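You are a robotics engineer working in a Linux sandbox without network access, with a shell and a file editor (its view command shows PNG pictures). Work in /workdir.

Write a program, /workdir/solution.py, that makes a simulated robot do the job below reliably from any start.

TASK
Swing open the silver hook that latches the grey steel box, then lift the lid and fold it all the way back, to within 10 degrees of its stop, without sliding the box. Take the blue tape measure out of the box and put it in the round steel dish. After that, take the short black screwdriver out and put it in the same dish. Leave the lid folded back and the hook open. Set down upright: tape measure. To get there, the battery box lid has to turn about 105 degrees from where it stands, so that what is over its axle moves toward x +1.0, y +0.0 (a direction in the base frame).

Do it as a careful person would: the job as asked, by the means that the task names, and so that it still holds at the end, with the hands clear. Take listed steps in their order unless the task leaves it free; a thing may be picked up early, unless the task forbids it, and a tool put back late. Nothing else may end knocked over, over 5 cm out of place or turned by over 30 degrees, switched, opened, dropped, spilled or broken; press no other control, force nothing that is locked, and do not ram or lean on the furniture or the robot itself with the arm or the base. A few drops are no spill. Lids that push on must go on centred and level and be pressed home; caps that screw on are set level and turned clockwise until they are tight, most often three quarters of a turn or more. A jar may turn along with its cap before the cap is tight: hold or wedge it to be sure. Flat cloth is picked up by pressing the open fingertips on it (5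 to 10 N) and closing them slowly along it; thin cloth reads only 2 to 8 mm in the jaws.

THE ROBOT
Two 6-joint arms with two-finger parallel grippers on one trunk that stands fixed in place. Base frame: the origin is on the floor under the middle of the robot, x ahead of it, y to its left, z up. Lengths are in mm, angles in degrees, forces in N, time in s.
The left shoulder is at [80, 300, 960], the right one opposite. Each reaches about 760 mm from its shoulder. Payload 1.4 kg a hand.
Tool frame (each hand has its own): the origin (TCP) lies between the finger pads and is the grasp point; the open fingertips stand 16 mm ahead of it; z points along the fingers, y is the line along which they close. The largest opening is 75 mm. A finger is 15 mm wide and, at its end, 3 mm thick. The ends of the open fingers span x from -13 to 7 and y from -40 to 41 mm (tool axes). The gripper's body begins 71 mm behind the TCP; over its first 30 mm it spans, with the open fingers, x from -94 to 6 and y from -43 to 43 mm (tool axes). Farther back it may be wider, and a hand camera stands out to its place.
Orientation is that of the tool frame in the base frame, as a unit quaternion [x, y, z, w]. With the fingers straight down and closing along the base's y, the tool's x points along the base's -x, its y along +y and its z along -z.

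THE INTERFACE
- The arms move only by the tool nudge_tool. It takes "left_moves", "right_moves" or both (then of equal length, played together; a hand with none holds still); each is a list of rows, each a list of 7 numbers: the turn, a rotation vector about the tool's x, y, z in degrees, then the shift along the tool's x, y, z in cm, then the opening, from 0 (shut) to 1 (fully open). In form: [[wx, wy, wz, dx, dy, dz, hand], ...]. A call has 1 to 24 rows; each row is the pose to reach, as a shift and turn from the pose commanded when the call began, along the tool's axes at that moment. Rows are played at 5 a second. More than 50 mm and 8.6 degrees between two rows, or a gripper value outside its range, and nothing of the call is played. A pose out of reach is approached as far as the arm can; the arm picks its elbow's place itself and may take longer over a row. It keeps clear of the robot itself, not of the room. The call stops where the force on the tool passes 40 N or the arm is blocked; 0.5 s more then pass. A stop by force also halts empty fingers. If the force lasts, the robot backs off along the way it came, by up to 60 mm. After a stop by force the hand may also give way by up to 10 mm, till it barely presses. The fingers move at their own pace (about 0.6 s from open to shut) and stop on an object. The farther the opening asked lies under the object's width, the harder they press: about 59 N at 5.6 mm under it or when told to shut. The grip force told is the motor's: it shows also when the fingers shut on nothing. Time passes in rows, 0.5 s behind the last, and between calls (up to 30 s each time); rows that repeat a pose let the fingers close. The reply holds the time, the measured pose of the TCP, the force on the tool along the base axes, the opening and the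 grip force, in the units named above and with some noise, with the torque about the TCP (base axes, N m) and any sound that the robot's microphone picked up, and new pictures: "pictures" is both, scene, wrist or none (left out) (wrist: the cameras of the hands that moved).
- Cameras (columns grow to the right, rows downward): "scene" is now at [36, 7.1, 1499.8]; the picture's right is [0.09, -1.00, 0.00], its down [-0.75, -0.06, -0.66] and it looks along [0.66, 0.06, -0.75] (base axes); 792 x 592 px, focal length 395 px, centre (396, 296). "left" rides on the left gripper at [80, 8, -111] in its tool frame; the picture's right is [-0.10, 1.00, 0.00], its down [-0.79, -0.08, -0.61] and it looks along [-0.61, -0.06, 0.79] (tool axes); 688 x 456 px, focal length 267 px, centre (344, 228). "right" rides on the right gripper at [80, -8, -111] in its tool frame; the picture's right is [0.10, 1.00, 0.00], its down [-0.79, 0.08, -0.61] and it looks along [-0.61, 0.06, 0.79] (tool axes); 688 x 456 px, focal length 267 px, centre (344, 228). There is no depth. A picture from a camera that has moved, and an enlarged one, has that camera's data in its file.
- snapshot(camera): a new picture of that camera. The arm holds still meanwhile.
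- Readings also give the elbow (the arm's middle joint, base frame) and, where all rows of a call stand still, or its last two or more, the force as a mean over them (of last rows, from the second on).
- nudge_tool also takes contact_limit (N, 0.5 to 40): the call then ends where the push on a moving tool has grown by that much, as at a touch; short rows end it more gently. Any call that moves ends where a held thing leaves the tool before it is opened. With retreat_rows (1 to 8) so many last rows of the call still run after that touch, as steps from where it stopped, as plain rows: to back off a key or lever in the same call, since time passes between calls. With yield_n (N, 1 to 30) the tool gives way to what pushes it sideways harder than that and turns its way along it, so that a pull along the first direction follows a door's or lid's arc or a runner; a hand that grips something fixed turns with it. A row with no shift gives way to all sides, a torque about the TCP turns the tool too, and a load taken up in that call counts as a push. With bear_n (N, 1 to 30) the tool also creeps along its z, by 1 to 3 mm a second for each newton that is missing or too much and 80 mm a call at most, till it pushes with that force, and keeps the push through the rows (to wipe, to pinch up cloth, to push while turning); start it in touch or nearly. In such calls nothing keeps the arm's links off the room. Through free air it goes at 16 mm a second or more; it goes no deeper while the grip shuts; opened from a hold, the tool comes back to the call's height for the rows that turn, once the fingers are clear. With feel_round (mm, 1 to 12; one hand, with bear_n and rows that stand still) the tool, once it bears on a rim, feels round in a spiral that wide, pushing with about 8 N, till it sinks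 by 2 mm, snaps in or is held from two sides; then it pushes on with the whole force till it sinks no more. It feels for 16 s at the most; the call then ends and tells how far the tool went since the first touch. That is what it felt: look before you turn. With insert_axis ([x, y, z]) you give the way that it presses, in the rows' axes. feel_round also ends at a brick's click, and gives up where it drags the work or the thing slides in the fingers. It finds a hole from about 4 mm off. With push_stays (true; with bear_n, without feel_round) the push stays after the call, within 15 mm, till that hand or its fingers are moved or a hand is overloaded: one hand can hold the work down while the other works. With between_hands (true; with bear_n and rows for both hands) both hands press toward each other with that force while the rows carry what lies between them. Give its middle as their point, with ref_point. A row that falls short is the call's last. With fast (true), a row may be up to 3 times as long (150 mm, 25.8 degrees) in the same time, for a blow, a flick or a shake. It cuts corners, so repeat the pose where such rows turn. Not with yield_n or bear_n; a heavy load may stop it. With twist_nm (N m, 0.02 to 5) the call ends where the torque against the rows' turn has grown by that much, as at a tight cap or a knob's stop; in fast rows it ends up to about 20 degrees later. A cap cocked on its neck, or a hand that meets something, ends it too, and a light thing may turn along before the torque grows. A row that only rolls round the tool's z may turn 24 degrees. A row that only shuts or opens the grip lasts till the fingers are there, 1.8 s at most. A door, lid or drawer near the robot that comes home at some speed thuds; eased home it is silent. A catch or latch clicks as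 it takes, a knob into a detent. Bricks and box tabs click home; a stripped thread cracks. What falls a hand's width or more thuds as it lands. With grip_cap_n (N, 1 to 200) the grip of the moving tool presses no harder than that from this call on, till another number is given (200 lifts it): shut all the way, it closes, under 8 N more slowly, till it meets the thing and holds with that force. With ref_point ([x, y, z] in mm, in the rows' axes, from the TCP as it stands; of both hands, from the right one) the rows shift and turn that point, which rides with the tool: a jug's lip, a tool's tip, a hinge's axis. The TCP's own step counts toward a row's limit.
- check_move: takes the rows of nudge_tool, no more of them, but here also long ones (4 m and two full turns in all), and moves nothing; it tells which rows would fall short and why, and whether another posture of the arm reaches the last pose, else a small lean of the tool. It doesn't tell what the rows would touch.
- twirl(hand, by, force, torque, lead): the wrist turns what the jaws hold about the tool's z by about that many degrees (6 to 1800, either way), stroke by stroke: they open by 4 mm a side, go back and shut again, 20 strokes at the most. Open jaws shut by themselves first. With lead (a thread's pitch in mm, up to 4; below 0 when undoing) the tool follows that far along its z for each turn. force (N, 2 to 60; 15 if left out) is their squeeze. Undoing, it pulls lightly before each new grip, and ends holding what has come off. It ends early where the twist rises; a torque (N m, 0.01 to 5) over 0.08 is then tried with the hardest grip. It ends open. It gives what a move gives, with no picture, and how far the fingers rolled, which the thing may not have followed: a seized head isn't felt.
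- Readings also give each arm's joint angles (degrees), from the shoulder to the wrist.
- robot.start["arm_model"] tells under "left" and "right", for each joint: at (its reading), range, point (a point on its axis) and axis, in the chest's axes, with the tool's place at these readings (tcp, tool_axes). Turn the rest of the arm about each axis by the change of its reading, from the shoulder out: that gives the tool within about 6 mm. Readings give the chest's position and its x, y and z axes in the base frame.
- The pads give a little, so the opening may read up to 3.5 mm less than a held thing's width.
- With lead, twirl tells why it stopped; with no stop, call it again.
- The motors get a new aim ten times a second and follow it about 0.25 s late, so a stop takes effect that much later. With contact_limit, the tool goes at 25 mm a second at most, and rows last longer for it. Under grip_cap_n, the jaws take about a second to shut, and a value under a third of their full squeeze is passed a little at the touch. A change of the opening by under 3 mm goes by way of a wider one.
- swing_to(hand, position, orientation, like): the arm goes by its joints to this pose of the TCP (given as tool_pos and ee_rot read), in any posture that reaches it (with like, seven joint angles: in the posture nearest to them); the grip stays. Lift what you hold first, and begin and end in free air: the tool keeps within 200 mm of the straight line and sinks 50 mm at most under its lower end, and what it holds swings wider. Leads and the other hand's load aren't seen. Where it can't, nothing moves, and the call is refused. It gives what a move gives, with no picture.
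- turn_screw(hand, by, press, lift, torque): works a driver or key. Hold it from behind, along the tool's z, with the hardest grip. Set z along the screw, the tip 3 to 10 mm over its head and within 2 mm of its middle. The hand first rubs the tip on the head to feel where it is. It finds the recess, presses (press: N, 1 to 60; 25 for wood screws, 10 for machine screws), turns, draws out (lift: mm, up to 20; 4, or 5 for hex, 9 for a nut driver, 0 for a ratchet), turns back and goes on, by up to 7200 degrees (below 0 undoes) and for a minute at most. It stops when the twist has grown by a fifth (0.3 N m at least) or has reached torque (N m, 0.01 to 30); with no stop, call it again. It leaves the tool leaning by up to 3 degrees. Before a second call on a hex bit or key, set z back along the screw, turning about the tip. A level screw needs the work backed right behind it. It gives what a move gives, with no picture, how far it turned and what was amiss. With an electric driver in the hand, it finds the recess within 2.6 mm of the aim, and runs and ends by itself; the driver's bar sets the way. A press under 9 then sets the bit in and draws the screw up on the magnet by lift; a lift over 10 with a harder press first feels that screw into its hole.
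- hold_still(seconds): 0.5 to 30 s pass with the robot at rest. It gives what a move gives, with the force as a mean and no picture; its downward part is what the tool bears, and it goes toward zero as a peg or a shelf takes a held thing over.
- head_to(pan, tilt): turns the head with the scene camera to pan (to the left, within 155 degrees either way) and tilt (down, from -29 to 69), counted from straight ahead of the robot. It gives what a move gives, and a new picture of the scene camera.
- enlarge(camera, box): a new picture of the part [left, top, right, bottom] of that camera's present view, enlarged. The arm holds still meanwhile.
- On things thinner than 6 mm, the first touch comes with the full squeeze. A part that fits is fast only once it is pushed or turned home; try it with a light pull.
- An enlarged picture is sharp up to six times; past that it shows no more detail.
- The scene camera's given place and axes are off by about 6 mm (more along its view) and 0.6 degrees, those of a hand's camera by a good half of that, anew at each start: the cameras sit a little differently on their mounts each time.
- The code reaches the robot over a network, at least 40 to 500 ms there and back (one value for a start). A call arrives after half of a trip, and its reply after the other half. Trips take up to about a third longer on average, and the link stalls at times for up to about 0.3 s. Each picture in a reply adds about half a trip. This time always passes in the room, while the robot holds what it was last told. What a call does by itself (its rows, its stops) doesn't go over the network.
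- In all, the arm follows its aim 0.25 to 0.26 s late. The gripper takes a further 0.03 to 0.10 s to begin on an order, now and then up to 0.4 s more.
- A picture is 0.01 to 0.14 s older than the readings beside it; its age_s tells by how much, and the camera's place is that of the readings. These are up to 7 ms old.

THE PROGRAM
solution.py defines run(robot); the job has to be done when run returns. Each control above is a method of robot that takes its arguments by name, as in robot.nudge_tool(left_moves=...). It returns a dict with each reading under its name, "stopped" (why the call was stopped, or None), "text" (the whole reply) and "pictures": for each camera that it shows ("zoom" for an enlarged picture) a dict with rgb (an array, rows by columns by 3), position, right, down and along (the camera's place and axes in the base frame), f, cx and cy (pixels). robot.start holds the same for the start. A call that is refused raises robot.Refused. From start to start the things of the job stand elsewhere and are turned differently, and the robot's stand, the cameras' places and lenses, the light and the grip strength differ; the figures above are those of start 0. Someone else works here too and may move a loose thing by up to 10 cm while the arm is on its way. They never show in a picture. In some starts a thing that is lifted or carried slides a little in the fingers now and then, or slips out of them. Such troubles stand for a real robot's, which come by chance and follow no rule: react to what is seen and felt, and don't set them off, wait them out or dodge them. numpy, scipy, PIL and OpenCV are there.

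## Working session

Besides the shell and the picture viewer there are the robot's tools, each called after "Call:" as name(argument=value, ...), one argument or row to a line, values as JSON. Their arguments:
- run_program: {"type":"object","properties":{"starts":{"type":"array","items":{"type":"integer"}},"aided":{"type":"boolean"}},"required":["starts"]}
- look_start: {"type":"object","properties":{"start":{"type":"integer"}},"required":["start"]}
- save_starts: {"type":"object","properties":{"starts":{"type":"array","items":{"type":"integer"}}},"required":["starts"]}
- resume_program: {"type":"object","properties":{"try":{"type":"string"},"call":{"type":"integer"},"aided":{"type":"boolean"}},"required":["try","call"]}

Start 0 reads:
time: 0.0
left_tool_pos: [394.1, 297.2, 888.2]
left_ee_rot: [0.006, 1.0, -0.004, -0.006]
left_ft_force: [0.2, -0.4, 0.0]
left_torque: [0.05, 0.0, 0.0]
left_grip_width: 75.1
left_gripper_force: 0.2
left_joint angles: [0.4, 26.6, 0.0, 92.8, 61.3, 89.7, -0.3]
left_elbow: [198.5, 300.1, 1196.8]
right_tool_pos: [397.1, -303.0, 884.2]
right_ee_rot: [0.0, 1.0, -0.003, 0.0]
right_ft_force: [-0.6, 0.6, 0.0]
right_torque: [-0.02, -0.01, -0.02]
right_grip_width: 75.1
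right_gripper_force: 0.1
right_joint angles: [-0.3, 26.8, 0.0, 93.3, 59.9, 90.4, -0.3]
right_elbow: [199.5, -302.9, 1196.5]
chest position: [-0.2, -0.0, 960.0]
chest axes: [[1.0, 0.0, 0.0], [0.0, 1.0, 0.0], [0.0, 0.0, 1.0]]
head pan, tilt: [4.9, 48.5]
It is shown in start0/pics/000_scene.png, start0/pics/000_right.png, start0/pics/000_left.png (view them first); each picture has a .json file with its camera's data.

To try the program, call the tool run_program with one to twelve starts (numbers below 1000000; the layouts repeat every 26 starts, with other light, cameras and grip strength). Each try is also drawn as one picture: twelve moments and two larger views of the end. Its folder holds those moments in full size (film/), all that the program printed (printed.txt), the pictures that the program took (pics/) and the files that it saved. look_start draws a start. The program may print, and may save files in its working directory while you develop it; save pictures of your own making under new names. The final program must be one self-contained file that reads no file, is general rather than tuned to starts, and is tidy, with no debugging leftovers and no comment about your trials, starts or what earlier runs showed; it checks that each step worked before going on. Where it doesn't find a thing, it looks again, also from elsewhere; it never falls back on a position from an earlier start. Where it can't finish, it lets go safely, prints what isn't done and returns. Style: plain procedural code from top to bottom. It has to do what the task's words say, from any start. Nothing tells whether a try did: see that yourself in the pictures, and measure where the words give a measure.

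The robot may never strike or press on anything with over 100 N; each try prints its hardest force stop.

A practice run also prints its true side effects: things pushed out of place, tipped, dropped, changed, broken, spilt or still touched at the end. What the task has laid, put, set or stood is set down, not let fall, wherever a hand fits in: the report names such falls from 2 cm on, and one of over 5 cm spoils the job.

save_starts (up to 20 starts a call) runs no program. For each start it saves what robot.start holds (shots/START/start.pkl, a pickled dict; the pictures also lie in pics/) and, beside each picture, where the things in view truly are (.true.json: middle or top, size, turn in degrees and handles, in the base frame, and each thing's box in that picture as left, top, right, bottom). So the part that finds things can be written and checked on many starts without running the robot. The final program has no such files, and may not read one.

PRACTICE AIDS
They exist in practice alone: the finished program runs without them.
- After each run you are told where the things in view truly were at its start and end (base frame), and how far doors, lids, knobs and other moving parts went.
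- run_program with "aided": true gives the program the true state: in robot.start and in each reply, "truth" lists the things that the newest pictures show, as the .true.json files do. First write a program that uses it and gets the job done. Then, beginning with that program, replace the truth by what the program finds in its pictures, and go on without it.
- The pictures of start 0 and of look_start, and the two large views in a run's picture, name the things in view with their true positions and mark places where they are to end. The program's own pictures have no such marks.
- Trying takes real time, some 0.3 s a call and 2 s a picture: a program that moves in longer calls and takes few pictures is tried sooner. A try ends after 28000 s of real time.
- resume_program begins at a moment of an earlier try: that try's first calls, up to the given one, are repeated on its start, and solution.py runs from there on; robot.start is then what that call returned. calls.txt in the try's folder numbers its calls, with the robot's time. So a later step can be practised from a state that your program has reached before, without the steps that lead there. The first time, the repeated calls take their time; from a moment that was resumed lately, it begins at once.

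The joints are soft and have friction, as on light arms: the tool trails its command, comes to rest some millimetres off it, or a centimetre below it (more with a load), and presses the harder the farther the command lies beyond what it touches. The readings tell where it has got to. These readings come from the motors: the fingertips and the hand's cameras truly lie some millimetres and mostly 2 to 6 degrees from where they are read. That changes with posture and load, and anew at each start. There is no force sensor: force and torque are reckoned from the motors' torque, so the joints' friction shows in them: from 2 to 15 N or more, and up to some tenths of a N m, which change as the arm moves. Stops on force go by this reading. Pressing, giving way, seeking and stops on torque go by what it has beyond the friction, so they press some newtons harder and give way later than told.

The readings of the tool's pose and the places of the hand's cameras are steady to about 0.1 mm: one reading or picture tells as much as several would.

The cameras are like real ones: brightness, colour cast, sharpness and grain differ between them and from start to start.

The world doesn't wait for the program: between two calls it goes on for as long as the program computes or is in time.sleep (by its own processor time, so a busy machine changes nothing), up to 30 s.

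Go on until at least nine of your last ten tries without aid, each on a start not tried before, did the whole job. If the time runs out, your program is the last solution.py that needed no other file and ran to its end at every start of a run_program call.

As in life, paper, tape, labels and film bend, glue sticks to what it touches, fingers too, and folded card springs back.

```bash
cd /workdir; ls -laR . | head -50; nproc; free -g; python3 -V
```

```text
.:
total 16
drwxr-xr-x  4 agent agent 4096 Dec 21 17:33 .
drwxr-xr-x 22 root  root  4096 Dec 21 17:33 ..
drwxr-xr-x  2 agent agent 4096 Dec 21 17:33 pics
drwxr-xr-x  3 agent agent 4096 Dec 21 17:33 start0

./pics:
total 8
drwxr-xr-x 2 agent agent 4096 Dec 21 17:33 .
drwxr-xr-x 4 agent agent 4096 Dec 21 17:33 ..

./start0:
total 12
drwxr-xr-x 3 agent agent 4096 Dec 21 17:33 .
drwxr-xr-x 4 agent agent 4096 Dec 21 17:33 ..
drwxr-xr-x 2 agent agent 4096 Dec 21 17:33 pics

./start0/pics:
total 1408
drwxr-xr-x 2 agent agent   4096 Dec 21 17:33 .
drwxr-xr-x 3 agent agent   4096 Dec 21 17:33 ..
-rw-r--r-- 1 agent agent    195 Jan  1  1970 000_left.json
-rw-r--r-- 1 agent agent 419851 Jan  1  1970 000_left.png
-rw-r--r-- 1 agent agent    197 Jan  1  1970 000_right.json
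-rw-r--r-- 1 agent agent 358224 Jan  1  1970 000_right.png
-rw-r--r-- 1 agent agent    191 Jan  1  1970 000_scene.json
-rw-r--r-- 1 agent agent 637885 Jan  1  1970 000_scene.png
2
               total        used        free      shared  buff/cache   available
Mem:               3           0           3           0           0           3
Swap:              0           0           0
Python 3.13.15
```

View /workdir/start0/pics/000_scene.png

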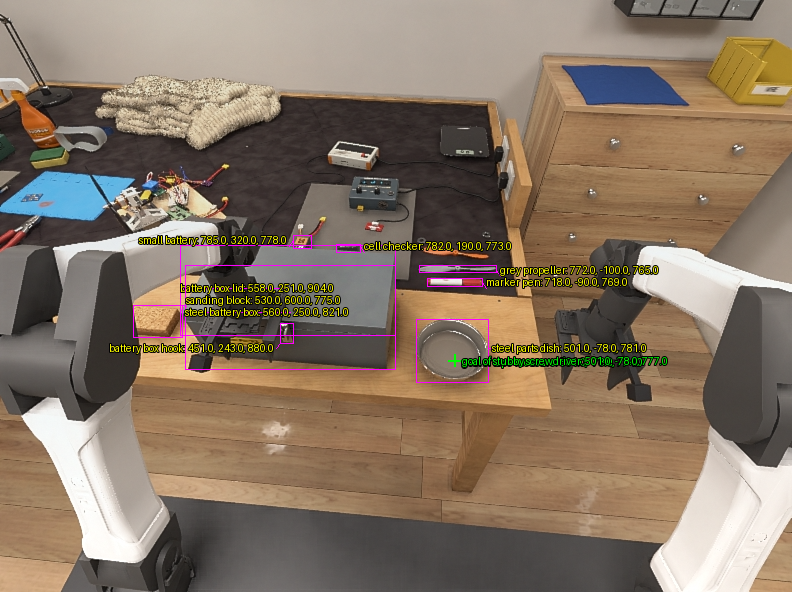

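View /workdir/start0/pics/000_right.png

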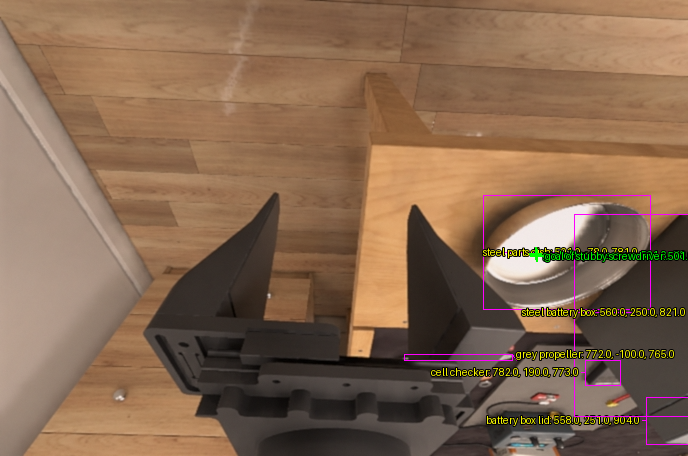

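View /workdir/start0/pics/000_left.png

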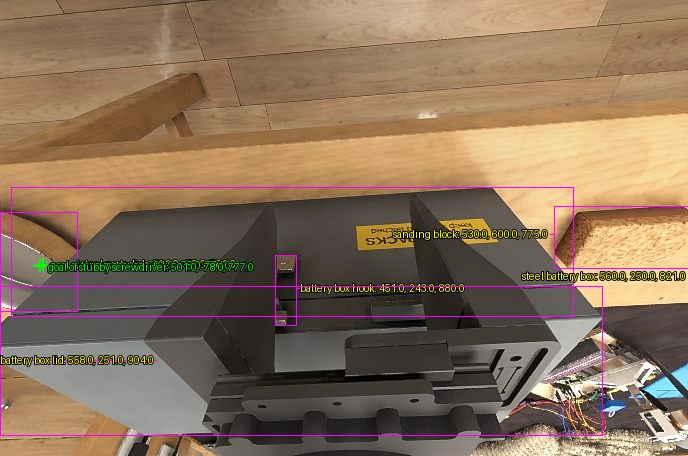

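Call:
save_starts(
  starts=[0,1,2,3,4,5,6,7,8,9,10,11,12],
)

```text
shots/0: start.pkl, pics/000_scene.true.json, pics/000_right.true.json, pics/000_left.true.json
shots/1: start.pkl, pics/000_scene.true.json, pics/000_right.true.json, pics/000_left.true.json
shots/2: start.pkl, pics/000_scene.true.json, pics/000_right.true.json, pics/000_left.true.json
shots/3: start.pkl, pics/000_scene.true.json, pics/000_right.true.json, pics/000_left.true.json
shots/4: start.pkl, pics/000_scene.true.json, pics/000_right.true.json, pics/000_left.true.json
shots/5: start.pkl, pics/000_scene.true.json, pics/000_right.true.json, pics/000_left.true.json
shots/6: start.pkl, pics/000_scene.true.json, pics/000_right.true.json, pics/000_left.true.json
shots/7: start.pkl, pics/000_scene.true.json, pics/000_right.true.json, pics/000_left.true.json
shots/8: start.pkl, pics/000_scene.true.json, pics/000_right.true.json, pics/000_left.true.json
shots/9: start.pkl, pics/000_scene.true.json, pics/000_right.true.json, pics/000_left.true.json
shots/10: start.pkl, pics/000_scene.true.json, pics/000_right.true.json, pics/000_left.true.json
shots/11: start.pkl, pics/000_scene.true.json, pics/000_right.true.json, pics/000_left.true.json
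shots/12: start.pkl, pics/000_scene.true.json, pics/000_right.true.json, pics/000_left.true.json
```

```bash
cd /workdir; cat start0/pics/*.json; pip list 2>/dev/null
```

```text
{"position": [315.7, 306.5, 999.9], "right": [0.1092, 0.994, -0.0079], "down": [0.7933, -0.0824, 0.6033], "along": [0.599, -0.0721, -0.7975], "f": 267.4, "cx": 344.0, "cy": 228.0, "age_s": 0.042}{"position": [316.5, -309.8, 995.1], "right": [-0.0973, 0.9953, -0.0072], "down": [0.7873, 0.0813, 0.6113], "along": [0.6089, 0.0538, -0.7914], "f": 267.4, "cx": 344.0, "cy": 228.0, "age_s": 0.043}{"position": [36.0, 7.1, 1499.8], "right": [0.086, -0.9963, 0.0], "down": [-0.7457, -0.0644, -0.6631], "along": [0.6607, 0.057, -0.7485], "f": 394.8, "cx": 396.0, "cy": 296.0, "age_s": 0.045}
```

Call:
save_starts(
  starts=[13,14,15,16,17,18,19,20,21,22,23,24,25],
)

```text
shots/13: start.pkl, pics/000_scene.true.json, pics/000_right.true.json, pics/000_left.true.json
shots/14: start.pkl, pics/000_scene.true.json, pics/000_right.true.json, pics/000_left.true.json
shots/15: start.pkl, pics/000_scene.true.json, pics/000_right.true.json, pics/000_left.true.json
shots/16: start.pkl, pics/000_scene.true.json, pics/000_right.true.json, pics/000_left.true.json
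shots/17: start.pkl, pics/000_scene.true.json, pics/000_right.true.json, pics/000_left.true.json
shots/18: start.pkl, pics/000_scene.true.json, pics/000_right.true.json, pics/000_left.true.json
shots/19: start.pkl, pics/000_scene.true.json, pics/000_right.true.json, pics/000_left.true.json
shots/20: start.pkl, pics/000_scene.true.json, pics/000_right.true.json, pics/000_left.true.json
shots/21: start.pkl, pics/000_scene.true.json, pics/000_right.true.json, pics/000_left.true.json
shots/22: start.pkl, pics/000_scene.true.json, pics/000_right.true.json, pics/000_left.true.json
shots/23: start.pkl, pics/000_scene.true.json, pics/000_right.true.json, pics/000_left.true.json
shots/24: start.pkl, pics/000_scene.true.json, pics/000_right.true.json, pics/000_left.true.json
shots/25: start.pkl, pics/000_scene.true.json, pics/000_right.true.json, pics/000_left.true.json
```

```bash
cd /workdir; python3 -c "
import json,pickle
import numpy as np
from PIL import Image
for i in range(26):
    t=json.load(open(f'shots/{i}/pics/000_scene.true.json'))['things']
    s=pickle.load(open(f'shots/{i}/start.pkl','rb'))
    d={x['name']:x for x in t}
    print(i, s['left_tool_pos'], s['right_tool_pos'], s['head pan, tilt'], s['chest position'], s['pictures']['scene']['f'])
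    for n in ['battery box hook','battery box lid','steel battery box','steel parts dish','dish']:
        if n in d:
            x=dict(d[n]); x.pop('name'); x.pop('box',None); x.pop('moves',None)
            print('   ',n,list(x.values()))
    print('    others',[(n,d[n]['centre']) for n in d if n not in ['battery box hook','battery box lid','steel battery box','steel parts dish','dish']])
"
python3 -c "
from PIL import Image
for k in range(0,26,9):
    M=Image.new('RGB',(792*3*2//3,592*3*2//3))
    for j in range(9):
        if k+j<26:
            M.paste(Image.open(f'/workdir/shots/{k+j}/pics/000_scene.png').resize((528,394),Image.LANCZOS),((j%3)*528,(j//3)*394))
    M.save(f'/workdir/pics/m{k}.png')
"
```

```text
0 [394.1, 297.2, 888.2] [397.1, -303.0, 884.2] [4.9, 48.5] [-0.2, -0.0, 960.0] 394.8
    battery box hook [[451.0, 243.0, 880.0], [[443.0, 239.0, 887.0]], [1.0, 0.0, 0.0], [454.0, 250.0, 855.0], 0.0, [0.0, 70.0]]
    battery box lid [[558.0, 251.0, 904.0], [[450.0, 345.0, 901.0]], [0.0, 1.0, 0.0], [662.0, 250.0, 884.0], -0.0, [0.0, 105.0]]
    steel battery box [[560.0, 250.0, 821.0], [390.0, 200.0, 123.0], -90.0, 0, [760.0, 883.0]]
    steel parts dish [[501.0, -78.0, 781.0], [150.0, 146.0, 42.0], 39.0, 0, [760.0, 802.0]]
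    dish [[501.0, -78.0, 774.0], [94.0, 94.0], 39.0]
    others [('sanding block', [530.0, 600.0, 775.0]), ('marker pen', [718.0, -90.0, 769.0]), ('small battery', [785.0, 320.0, 778.0]), ('cell checker', [782.0, 190.0, 773.0]), ('grey propeller', [772.0, -100.0, 765.0])]
1 [397.7, 299.3, 884.6] [397.8, -301.1, 884.3] [-10.6, 52.4] [0.0, 0.1, 960.0] 385.6
    battery box hook [[401.0, -7.0, 880.0], [[393.0, -11.0, 887.0]], [1.0, 0.0, 0.0], [404.0, 0.0, 855.0], 0.0, [0.0, 70.0]]
    battery box lid [[508.0, 1.0, 904.0], [[400.0, 95.0, 901.0]], [0.0, 1.0, 0.0], [612.0, 0.0, 884.0], -0.0, [0.0, 105.0]]
    steel battery box [[510.0, 0.0, 821.0], [390.0, 200.0, 123.0], -90.0, 0, [760.0, 883.0]]
    steel parts dish [[514.0, -420.0, 781.0], [150.0, 146.0, 42.0], -12.0, 0, [760.0, 802.0]]
    others [('sanding block', [480.0, 350.0, 775.0]), ('marker pen', [668.0, -340.0, 769.0]), ('4 mm hex key', [680.0, 185.0, 762.0]), ('grey propeller', [722.0, -350.0, 765.0]), ('orange propeller', [782.0, -345.0, 765.0]), ('big battery', [780.0, 420.0, 781.0]), ('small battery', [735.0, 70.0, 778.0]), ('cell checker', [732.0, -60.0, 773.0]), ("logger's USB plug", [807.0, 201.0, 764.0]), ('spinner nut', [752.0, 561.0, 874.0]), ('black propeller', [761.0, 553.0, 874.0]), ('motor bell', [777.0, 537.0, 874.0])]
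2 [396.5, 302.0, 885.2] [397.4, -302.4, 884.3] [18.2, 50.7] [-0.0, -0.0, 959.9] 400.8
    battery box hook [[451.0, 243.0, 880.0], [[443.0, 239.0, 887.0]], [1.0, 0.0, 0.0], [454.0, 250.0, 855.0], 0.0, [0.0, 70.0]]
    battery box lid [[558.0, 251.0, 904.0], [[450.0, 345.0, 901.0]], [0.0, 1.0, 0.0], [662.0, 250.0, 884.0], -0.0, [0.0, 105.0]]
    steel battery box [[560.0, 250.0, 821.0], [390.0, 200.0, 123.0], -90.0, 0, [760.0, 883.0]]
    steel parts dish [[471.0, -142.0, 781.0], [150.0, 146.0, 42.0], -88.0, 0, [760.0, 802.0]]
    dish [[471.0, -142.0, 774.0], [94.0, 94.0], -88.0]
    others [('sanding block', [530.0, 600.0, 775.0]), ('marker pen', [718.0, -90.0, 769.0]), ('small battery', [785.0, 320.0, 778.0]), ('cell checker', [782.0, 190.0, 773.0]), ('grey propeller', [772.0, -100.0, 765.0])]
3 [395.2, 300.7, 889.3] [396.5, -299.0, 884.2] [-16.9, 43.6] [-0.1, 0.2, 960.1] 297.4
    battery box hook [[501.0, -7.0, 880.0], [[493.0, -11.0, 887.0]], [1.0, 0.0, 0.0], [504.0, 0.0, 855.0], 0.0, [0.0, 70.0]]
    battery box lid [[608.0, 1.0, 904.0], [[500.0, 95.0, 901.0]], [0.0, 1.0, 0.0], [712.0, 0.0, 884.0], -0.0, [0.0, 105.0]]
    steel battery box [[610.0, 0.0, 821.0], [390.0, 200.0, 123.0], -90.0, 0, [760.0, 883.0]]
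    steel parts dish [[591.0, -447.0, 781.0], [150.0, 146.0, 42.0], -160.0, 0, [760.0, 802.0]]
    others [('sanding block', [580.0, 350.0, 775.0]), ('marker pen', [768.0, -340.0, 769.0]), ('4 mm hex key', [780.0, 185.0, 762.0]), ('grey propeller', [822.0, -350.0, 765.0])]
4 [398.9, 300.9, 885.3] [396.4, -300.6, 884.2] [-10.2, 47.8] [-0.1, -0.1, 960.1] 346.7
    battery box hook [[491.0, 65.0, 880.0], [[483.0, 68.0, 887.0]], [0.71, -0.71, 0.0], [498.0, 68.0, 855.0], 0.0, [0.0, 70.0]]
    battery box lid [[573.0, -5.0, 904.0], [[562.0, 138.0, 901.0]], [0.71, 0.71, 0.0], [645.0, -79.0, 884.0], -0.0, [0.0, 105.0]]
    steel battery box [[573.0, -7.0, 821.0], [390.0, 200.0, 123.0], -135.0, 0, [760.0, 883.0]]
    steel parts dish [[346.0, -270.0, 781.0], [150.0, 146.0, 42.0], 33.0, 0, [760.0, 802.0]]
    dish [[346.0, -270.0, 774.0], [94.0, 94.0], 33.0]Traceback (most recent call last):
  File "<string>", line 14, in <module>
    print('    others',[(n,d[n]['centre']) for n in d if n not in ['battery box hook','battery box lid','steel battery box','steel parts dish','dish']])
                           ~~~~^^^^^^^^^^
KeyError: 'centre'
```

```bash
cd /workdir; python3 -c "
import json,pickle
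import numpy as np
for i in range(26):
    t=json.load(open(f'shots/{i}/pics/000_scene.true.json'))['things']
    s=pickle.load(open(f'shots/{i}/start.pkl','rb'))
    d={x['name']:x for x in t}
    b=d.get('steel battery box',{});h=d.get('battery box hook',{});l=d.get('battery box lid',{});di=d.get('steel parts dish',{})
    print(i, s['head pan, tilt'], s['pictures']['scene']['f'], 'box',b.get('centre'),b.get('yaw'),b.get('size'),'hook',h.get('now'),h.get('pivot'),'lid',l.get('now'),'dish',di.get('centre'), np.round(s['left_tool_pos']),np.round(s['right_tool_pos']))
"
```

```text
0 [4.9, 48.5] 394.8 box [560.0, 250.0, 821.0] -90.0 [390.0, 200.0, 123.0] hook 0.0 [454.0, 250.0, 855.0] lid -0.0 dish [501.0, -78.0, 781.0] [394. 297. 888.] [ 397. -303.  884.]
1 [-10.6, 52.4] 385.6 box [510.0, 0.0, 821.0] -90.0 [390.0, 200.0, 123.0] hook 0.0 [404.0, 0.0, 855.0] lid -0.0 dish [514.0, -420.0, 781.0] [398. 299. 885.] [ 398. -301.  884.]
2 [18.2, 50.7] 400.8 box [560.0, 250.0, 821.0] -90.0 [390.0, 200.0, 123.0] hook 0.0 [454.0, 250.0, 855.0] lid -0.0 dish [471.0, -142.0, 781.0] [396. 302. 885.] [ 397. -302.  884.]
3 [-16.9, 43.6] 297.4 box [610.0, 0.0, 821.0] -90.0 [390.0, 200.0, 123.0] hook 0.0 [504.0, 0.0, 855.0] lid -0.0 dish [591.0, -447.0, 781.0] [395. 301. 889.] [ 396. -299.  884.]
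4 [-10.2, 47.8] 346.7 box [573.0, -7.0, 821.0] -135.0 [390.0, 200.0, 123.0] hook 0.0 [498.0, 68.0, 855.0] lid -0.0 dish [346.0, -270.0, 781.0] [399. 301. 885.] [ 396. -301.  884.]
5 [-32.5, 42.8] 312.0 box [510.0, -200.0, 821.0] -90.0 [390.0, 200.0, 123.0] hook 0.0 [404.0, -200.0, 855.0] lid -0.0 dish [432.0, -565.0, 781.0] [397. 301. 886.] [ 308. -298.  885.]
6 [13.2, 49.2] 309.2 box None None None hook 0.0 [357.0, -68.0, 855.0] lid -0.0 dish [629.0, -306.0, 781.0] [399. 303. 886.] [ 397. -302.  886.]
7 [-9.1, 53.1] 388.2 box [573.0, -7.0, 821.0] -135.0 [390.0, 200.0, 123.0] hook 0.0 [498.0, 68.0, 855.0] lid -0.0 dish [263.0, -270.0, 781.0] [398. 301. 885.] [ 398. -299.  884.]
8 [-6.2, 54.4] 368.2 box [502.0, 78.0, 821.0] -45.0 [390.0, 200.0, 123.0] hook 0.0 [427.0, 3.0, 855.0] lid -0.0 dish [704.0, -231.0, 781.0] [306. 300. 885.] [ 397. -302.  884.]
9 [15.5, 50.3] 388.1 box [560.0, 250.0, 821.0] -90.0 [390.0, 200.0, 123.0] hook 0.0 [454.0, 250.0, 855.0] lid -0.0 dish [592.0, -102.0, 781.0] [398. 302. 885.] [ 397. -302.  884.]
10 [1.8, 44.4] 295.4 box [573.0, -7.0, 821.0] -135.0 [390.0, 200.0, 123.0] hook 0.0 [498.0, 68.0, 855.0] lid -0.0 dish [378.0, -253.0, 781.0] [398. 300. 886.] [ 398. -300.  884.]
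11 [-6.8, 53.5] 309.6 box [502.0, -78.0, 821.0] -135.0 [390.0, 200.0, 123.0] hook 0.0 [427.0, -3.0, 855.0] lid -0.0 dish [244.0, -330.0, 781.0] [398. 298. 885.] [ 306. -300.  884.]
12 [-2.4, 53.0] 395.7 box [573.0, -7.0, 821.0] -135.0 [390.0, 200.0, 123.0] hook 0.0 [498.0, 68.0, 855.0] lid -0.0 dish [309.0, -254.0, 781.0] [399. 300. 885.] [ 395. -300.  884.]
13 [-8.1, 44.0] 351.3 box [510.0, 0.0, 821.0] -90.0 [390.0, 200.0, 123.0] hook 0.0 [404.0, 0.0, 855.0] lid -0.0 dish [443.0, -365.0, 781.0] [396. 300. 885.] [ 399. -299.  888.]
14 [-1.9, 52.5] 387.5 box [502.0, 78.0, 821.0] -45.0 [390.0, 200.0, 123.0] hook 0.0 [427.0, 3.0, 855.0] lid -0.0 dish [706.0, -248.0, 781.0] [306. 300. 885.] [ 398. -301.  884.]
15 [-20.6, 53.8] 319.3 box [573.0, -78.0, 821.0] -135.0 [390.0, 200.0, 123.0] hook 0.0 [498.0, -3.0, 855.0] lid -0.0 dish [293.0, -332.0, 781.0] [393. 300. 888.] [ 399. -301.  884.]
16 [-8.9, 50.4] 383.1 box [573.0, -7.0, 821.0] -135.0 [390.0, 200.0, 123.0] hook 0.0 [498.0, 68.0, 855.0] lid -0.0 dish [286.0, -315.0, 781.0] [400. 301. 886.] [ 398. -298.  884.]
17 [-1.2, 49.9] 314.4 box [610.0, 100.0, 821.0] -90.0 [390.0, 200.0, 123.0] hook 0.0 [504.0, 100.0, 855.0] lid -0.0 dish [619.0, -304.0, 781.0] [397. 300. 885.] [ 396. -298.  884.]
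18 [7.4, 42.9] 387.5 box [560.0, 250.0, 821.0] -90.0 [390.0, 200.0, 123.0] hook 0.0 [454.0, 250.0, 855.0] lid -0.0 dish [588.0, -139.0, 781.0] [399. 300. 885.] [ 396. -300.  885.]
19 [-30.9, 40.0] 334.0 box [560.0, -150.0, 821.0] -90.0 [390.0, 200.0, 123.0] hook 0.0 [454.0, -150.0, 855.0] lid -0.0 dish [514.0, -518.0, 781.0] [392. 298. 890.] [ 399. -303.  884.]
20 [-67.9, 51.1] 374.2 box [190.0, -700.0, 821.0] 90.0 [390.0, 200.0, 123.0] hook 0.0 [296.0, -700.0, 855.0] lid -0.0 dish [258.0, -299.0, 781.0] [397. 301. 885.] [  86. -641.  986.]
21 [10.4, 45.5] 324.6 box [502.0, 219.0, 821.0] -45.0 [390.0, 200.0, 123.0] hook 0.0 [427.0, 145.0, 855.0] lid -0.0 dish [744.0, -66.0, 781.0] [ 238.  461. 1034.] [ 394. -299.  884.]
22 [-21.5, 55.4] 373.0 box [502.0, -148.0, 821.0] -135.0 [390.0, 200.0, 123.0] hook 0.0 [427.0, -74.0, 855.0] lid -0.0 dish [264.0, -346.0, 781.0] [397. 299. 886.] [ 376. -408.  886.]
23 [22.7, 45.8] 300.1 box [560.0, 250.0, 821.0] -90.0 [390.0, 200.0, 123.0] hook 0.0 [454.0, 250.0, 855.0] lid -0.0 dish [556.0, -114.0, 781.0] [398. 301. 885.] [ 397. -303.  884.]
24 [-23.1, 51.9] 346.7 box [573.0, -7.0, 821.0] -135.0 [390.0, 200.0, 123.0] hook 0.0 [498.0, 68.0, 855.0] lid -0.0 dish [255.0, -291.0, 781.0] [396. 300. 884.] [ 396. -300.  884.]
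25 [-68.5, 48.6] 399.8 box [190.0, -700.0, 821.0] 90.0 [390.0, 200.0, 123.0] hook 0.0 [296.0, -700.0, 855.0] lid -0.0 dish [244.0, -345.0, 781.0] [398. 299. 884.] [  86. -641.  986.]
```

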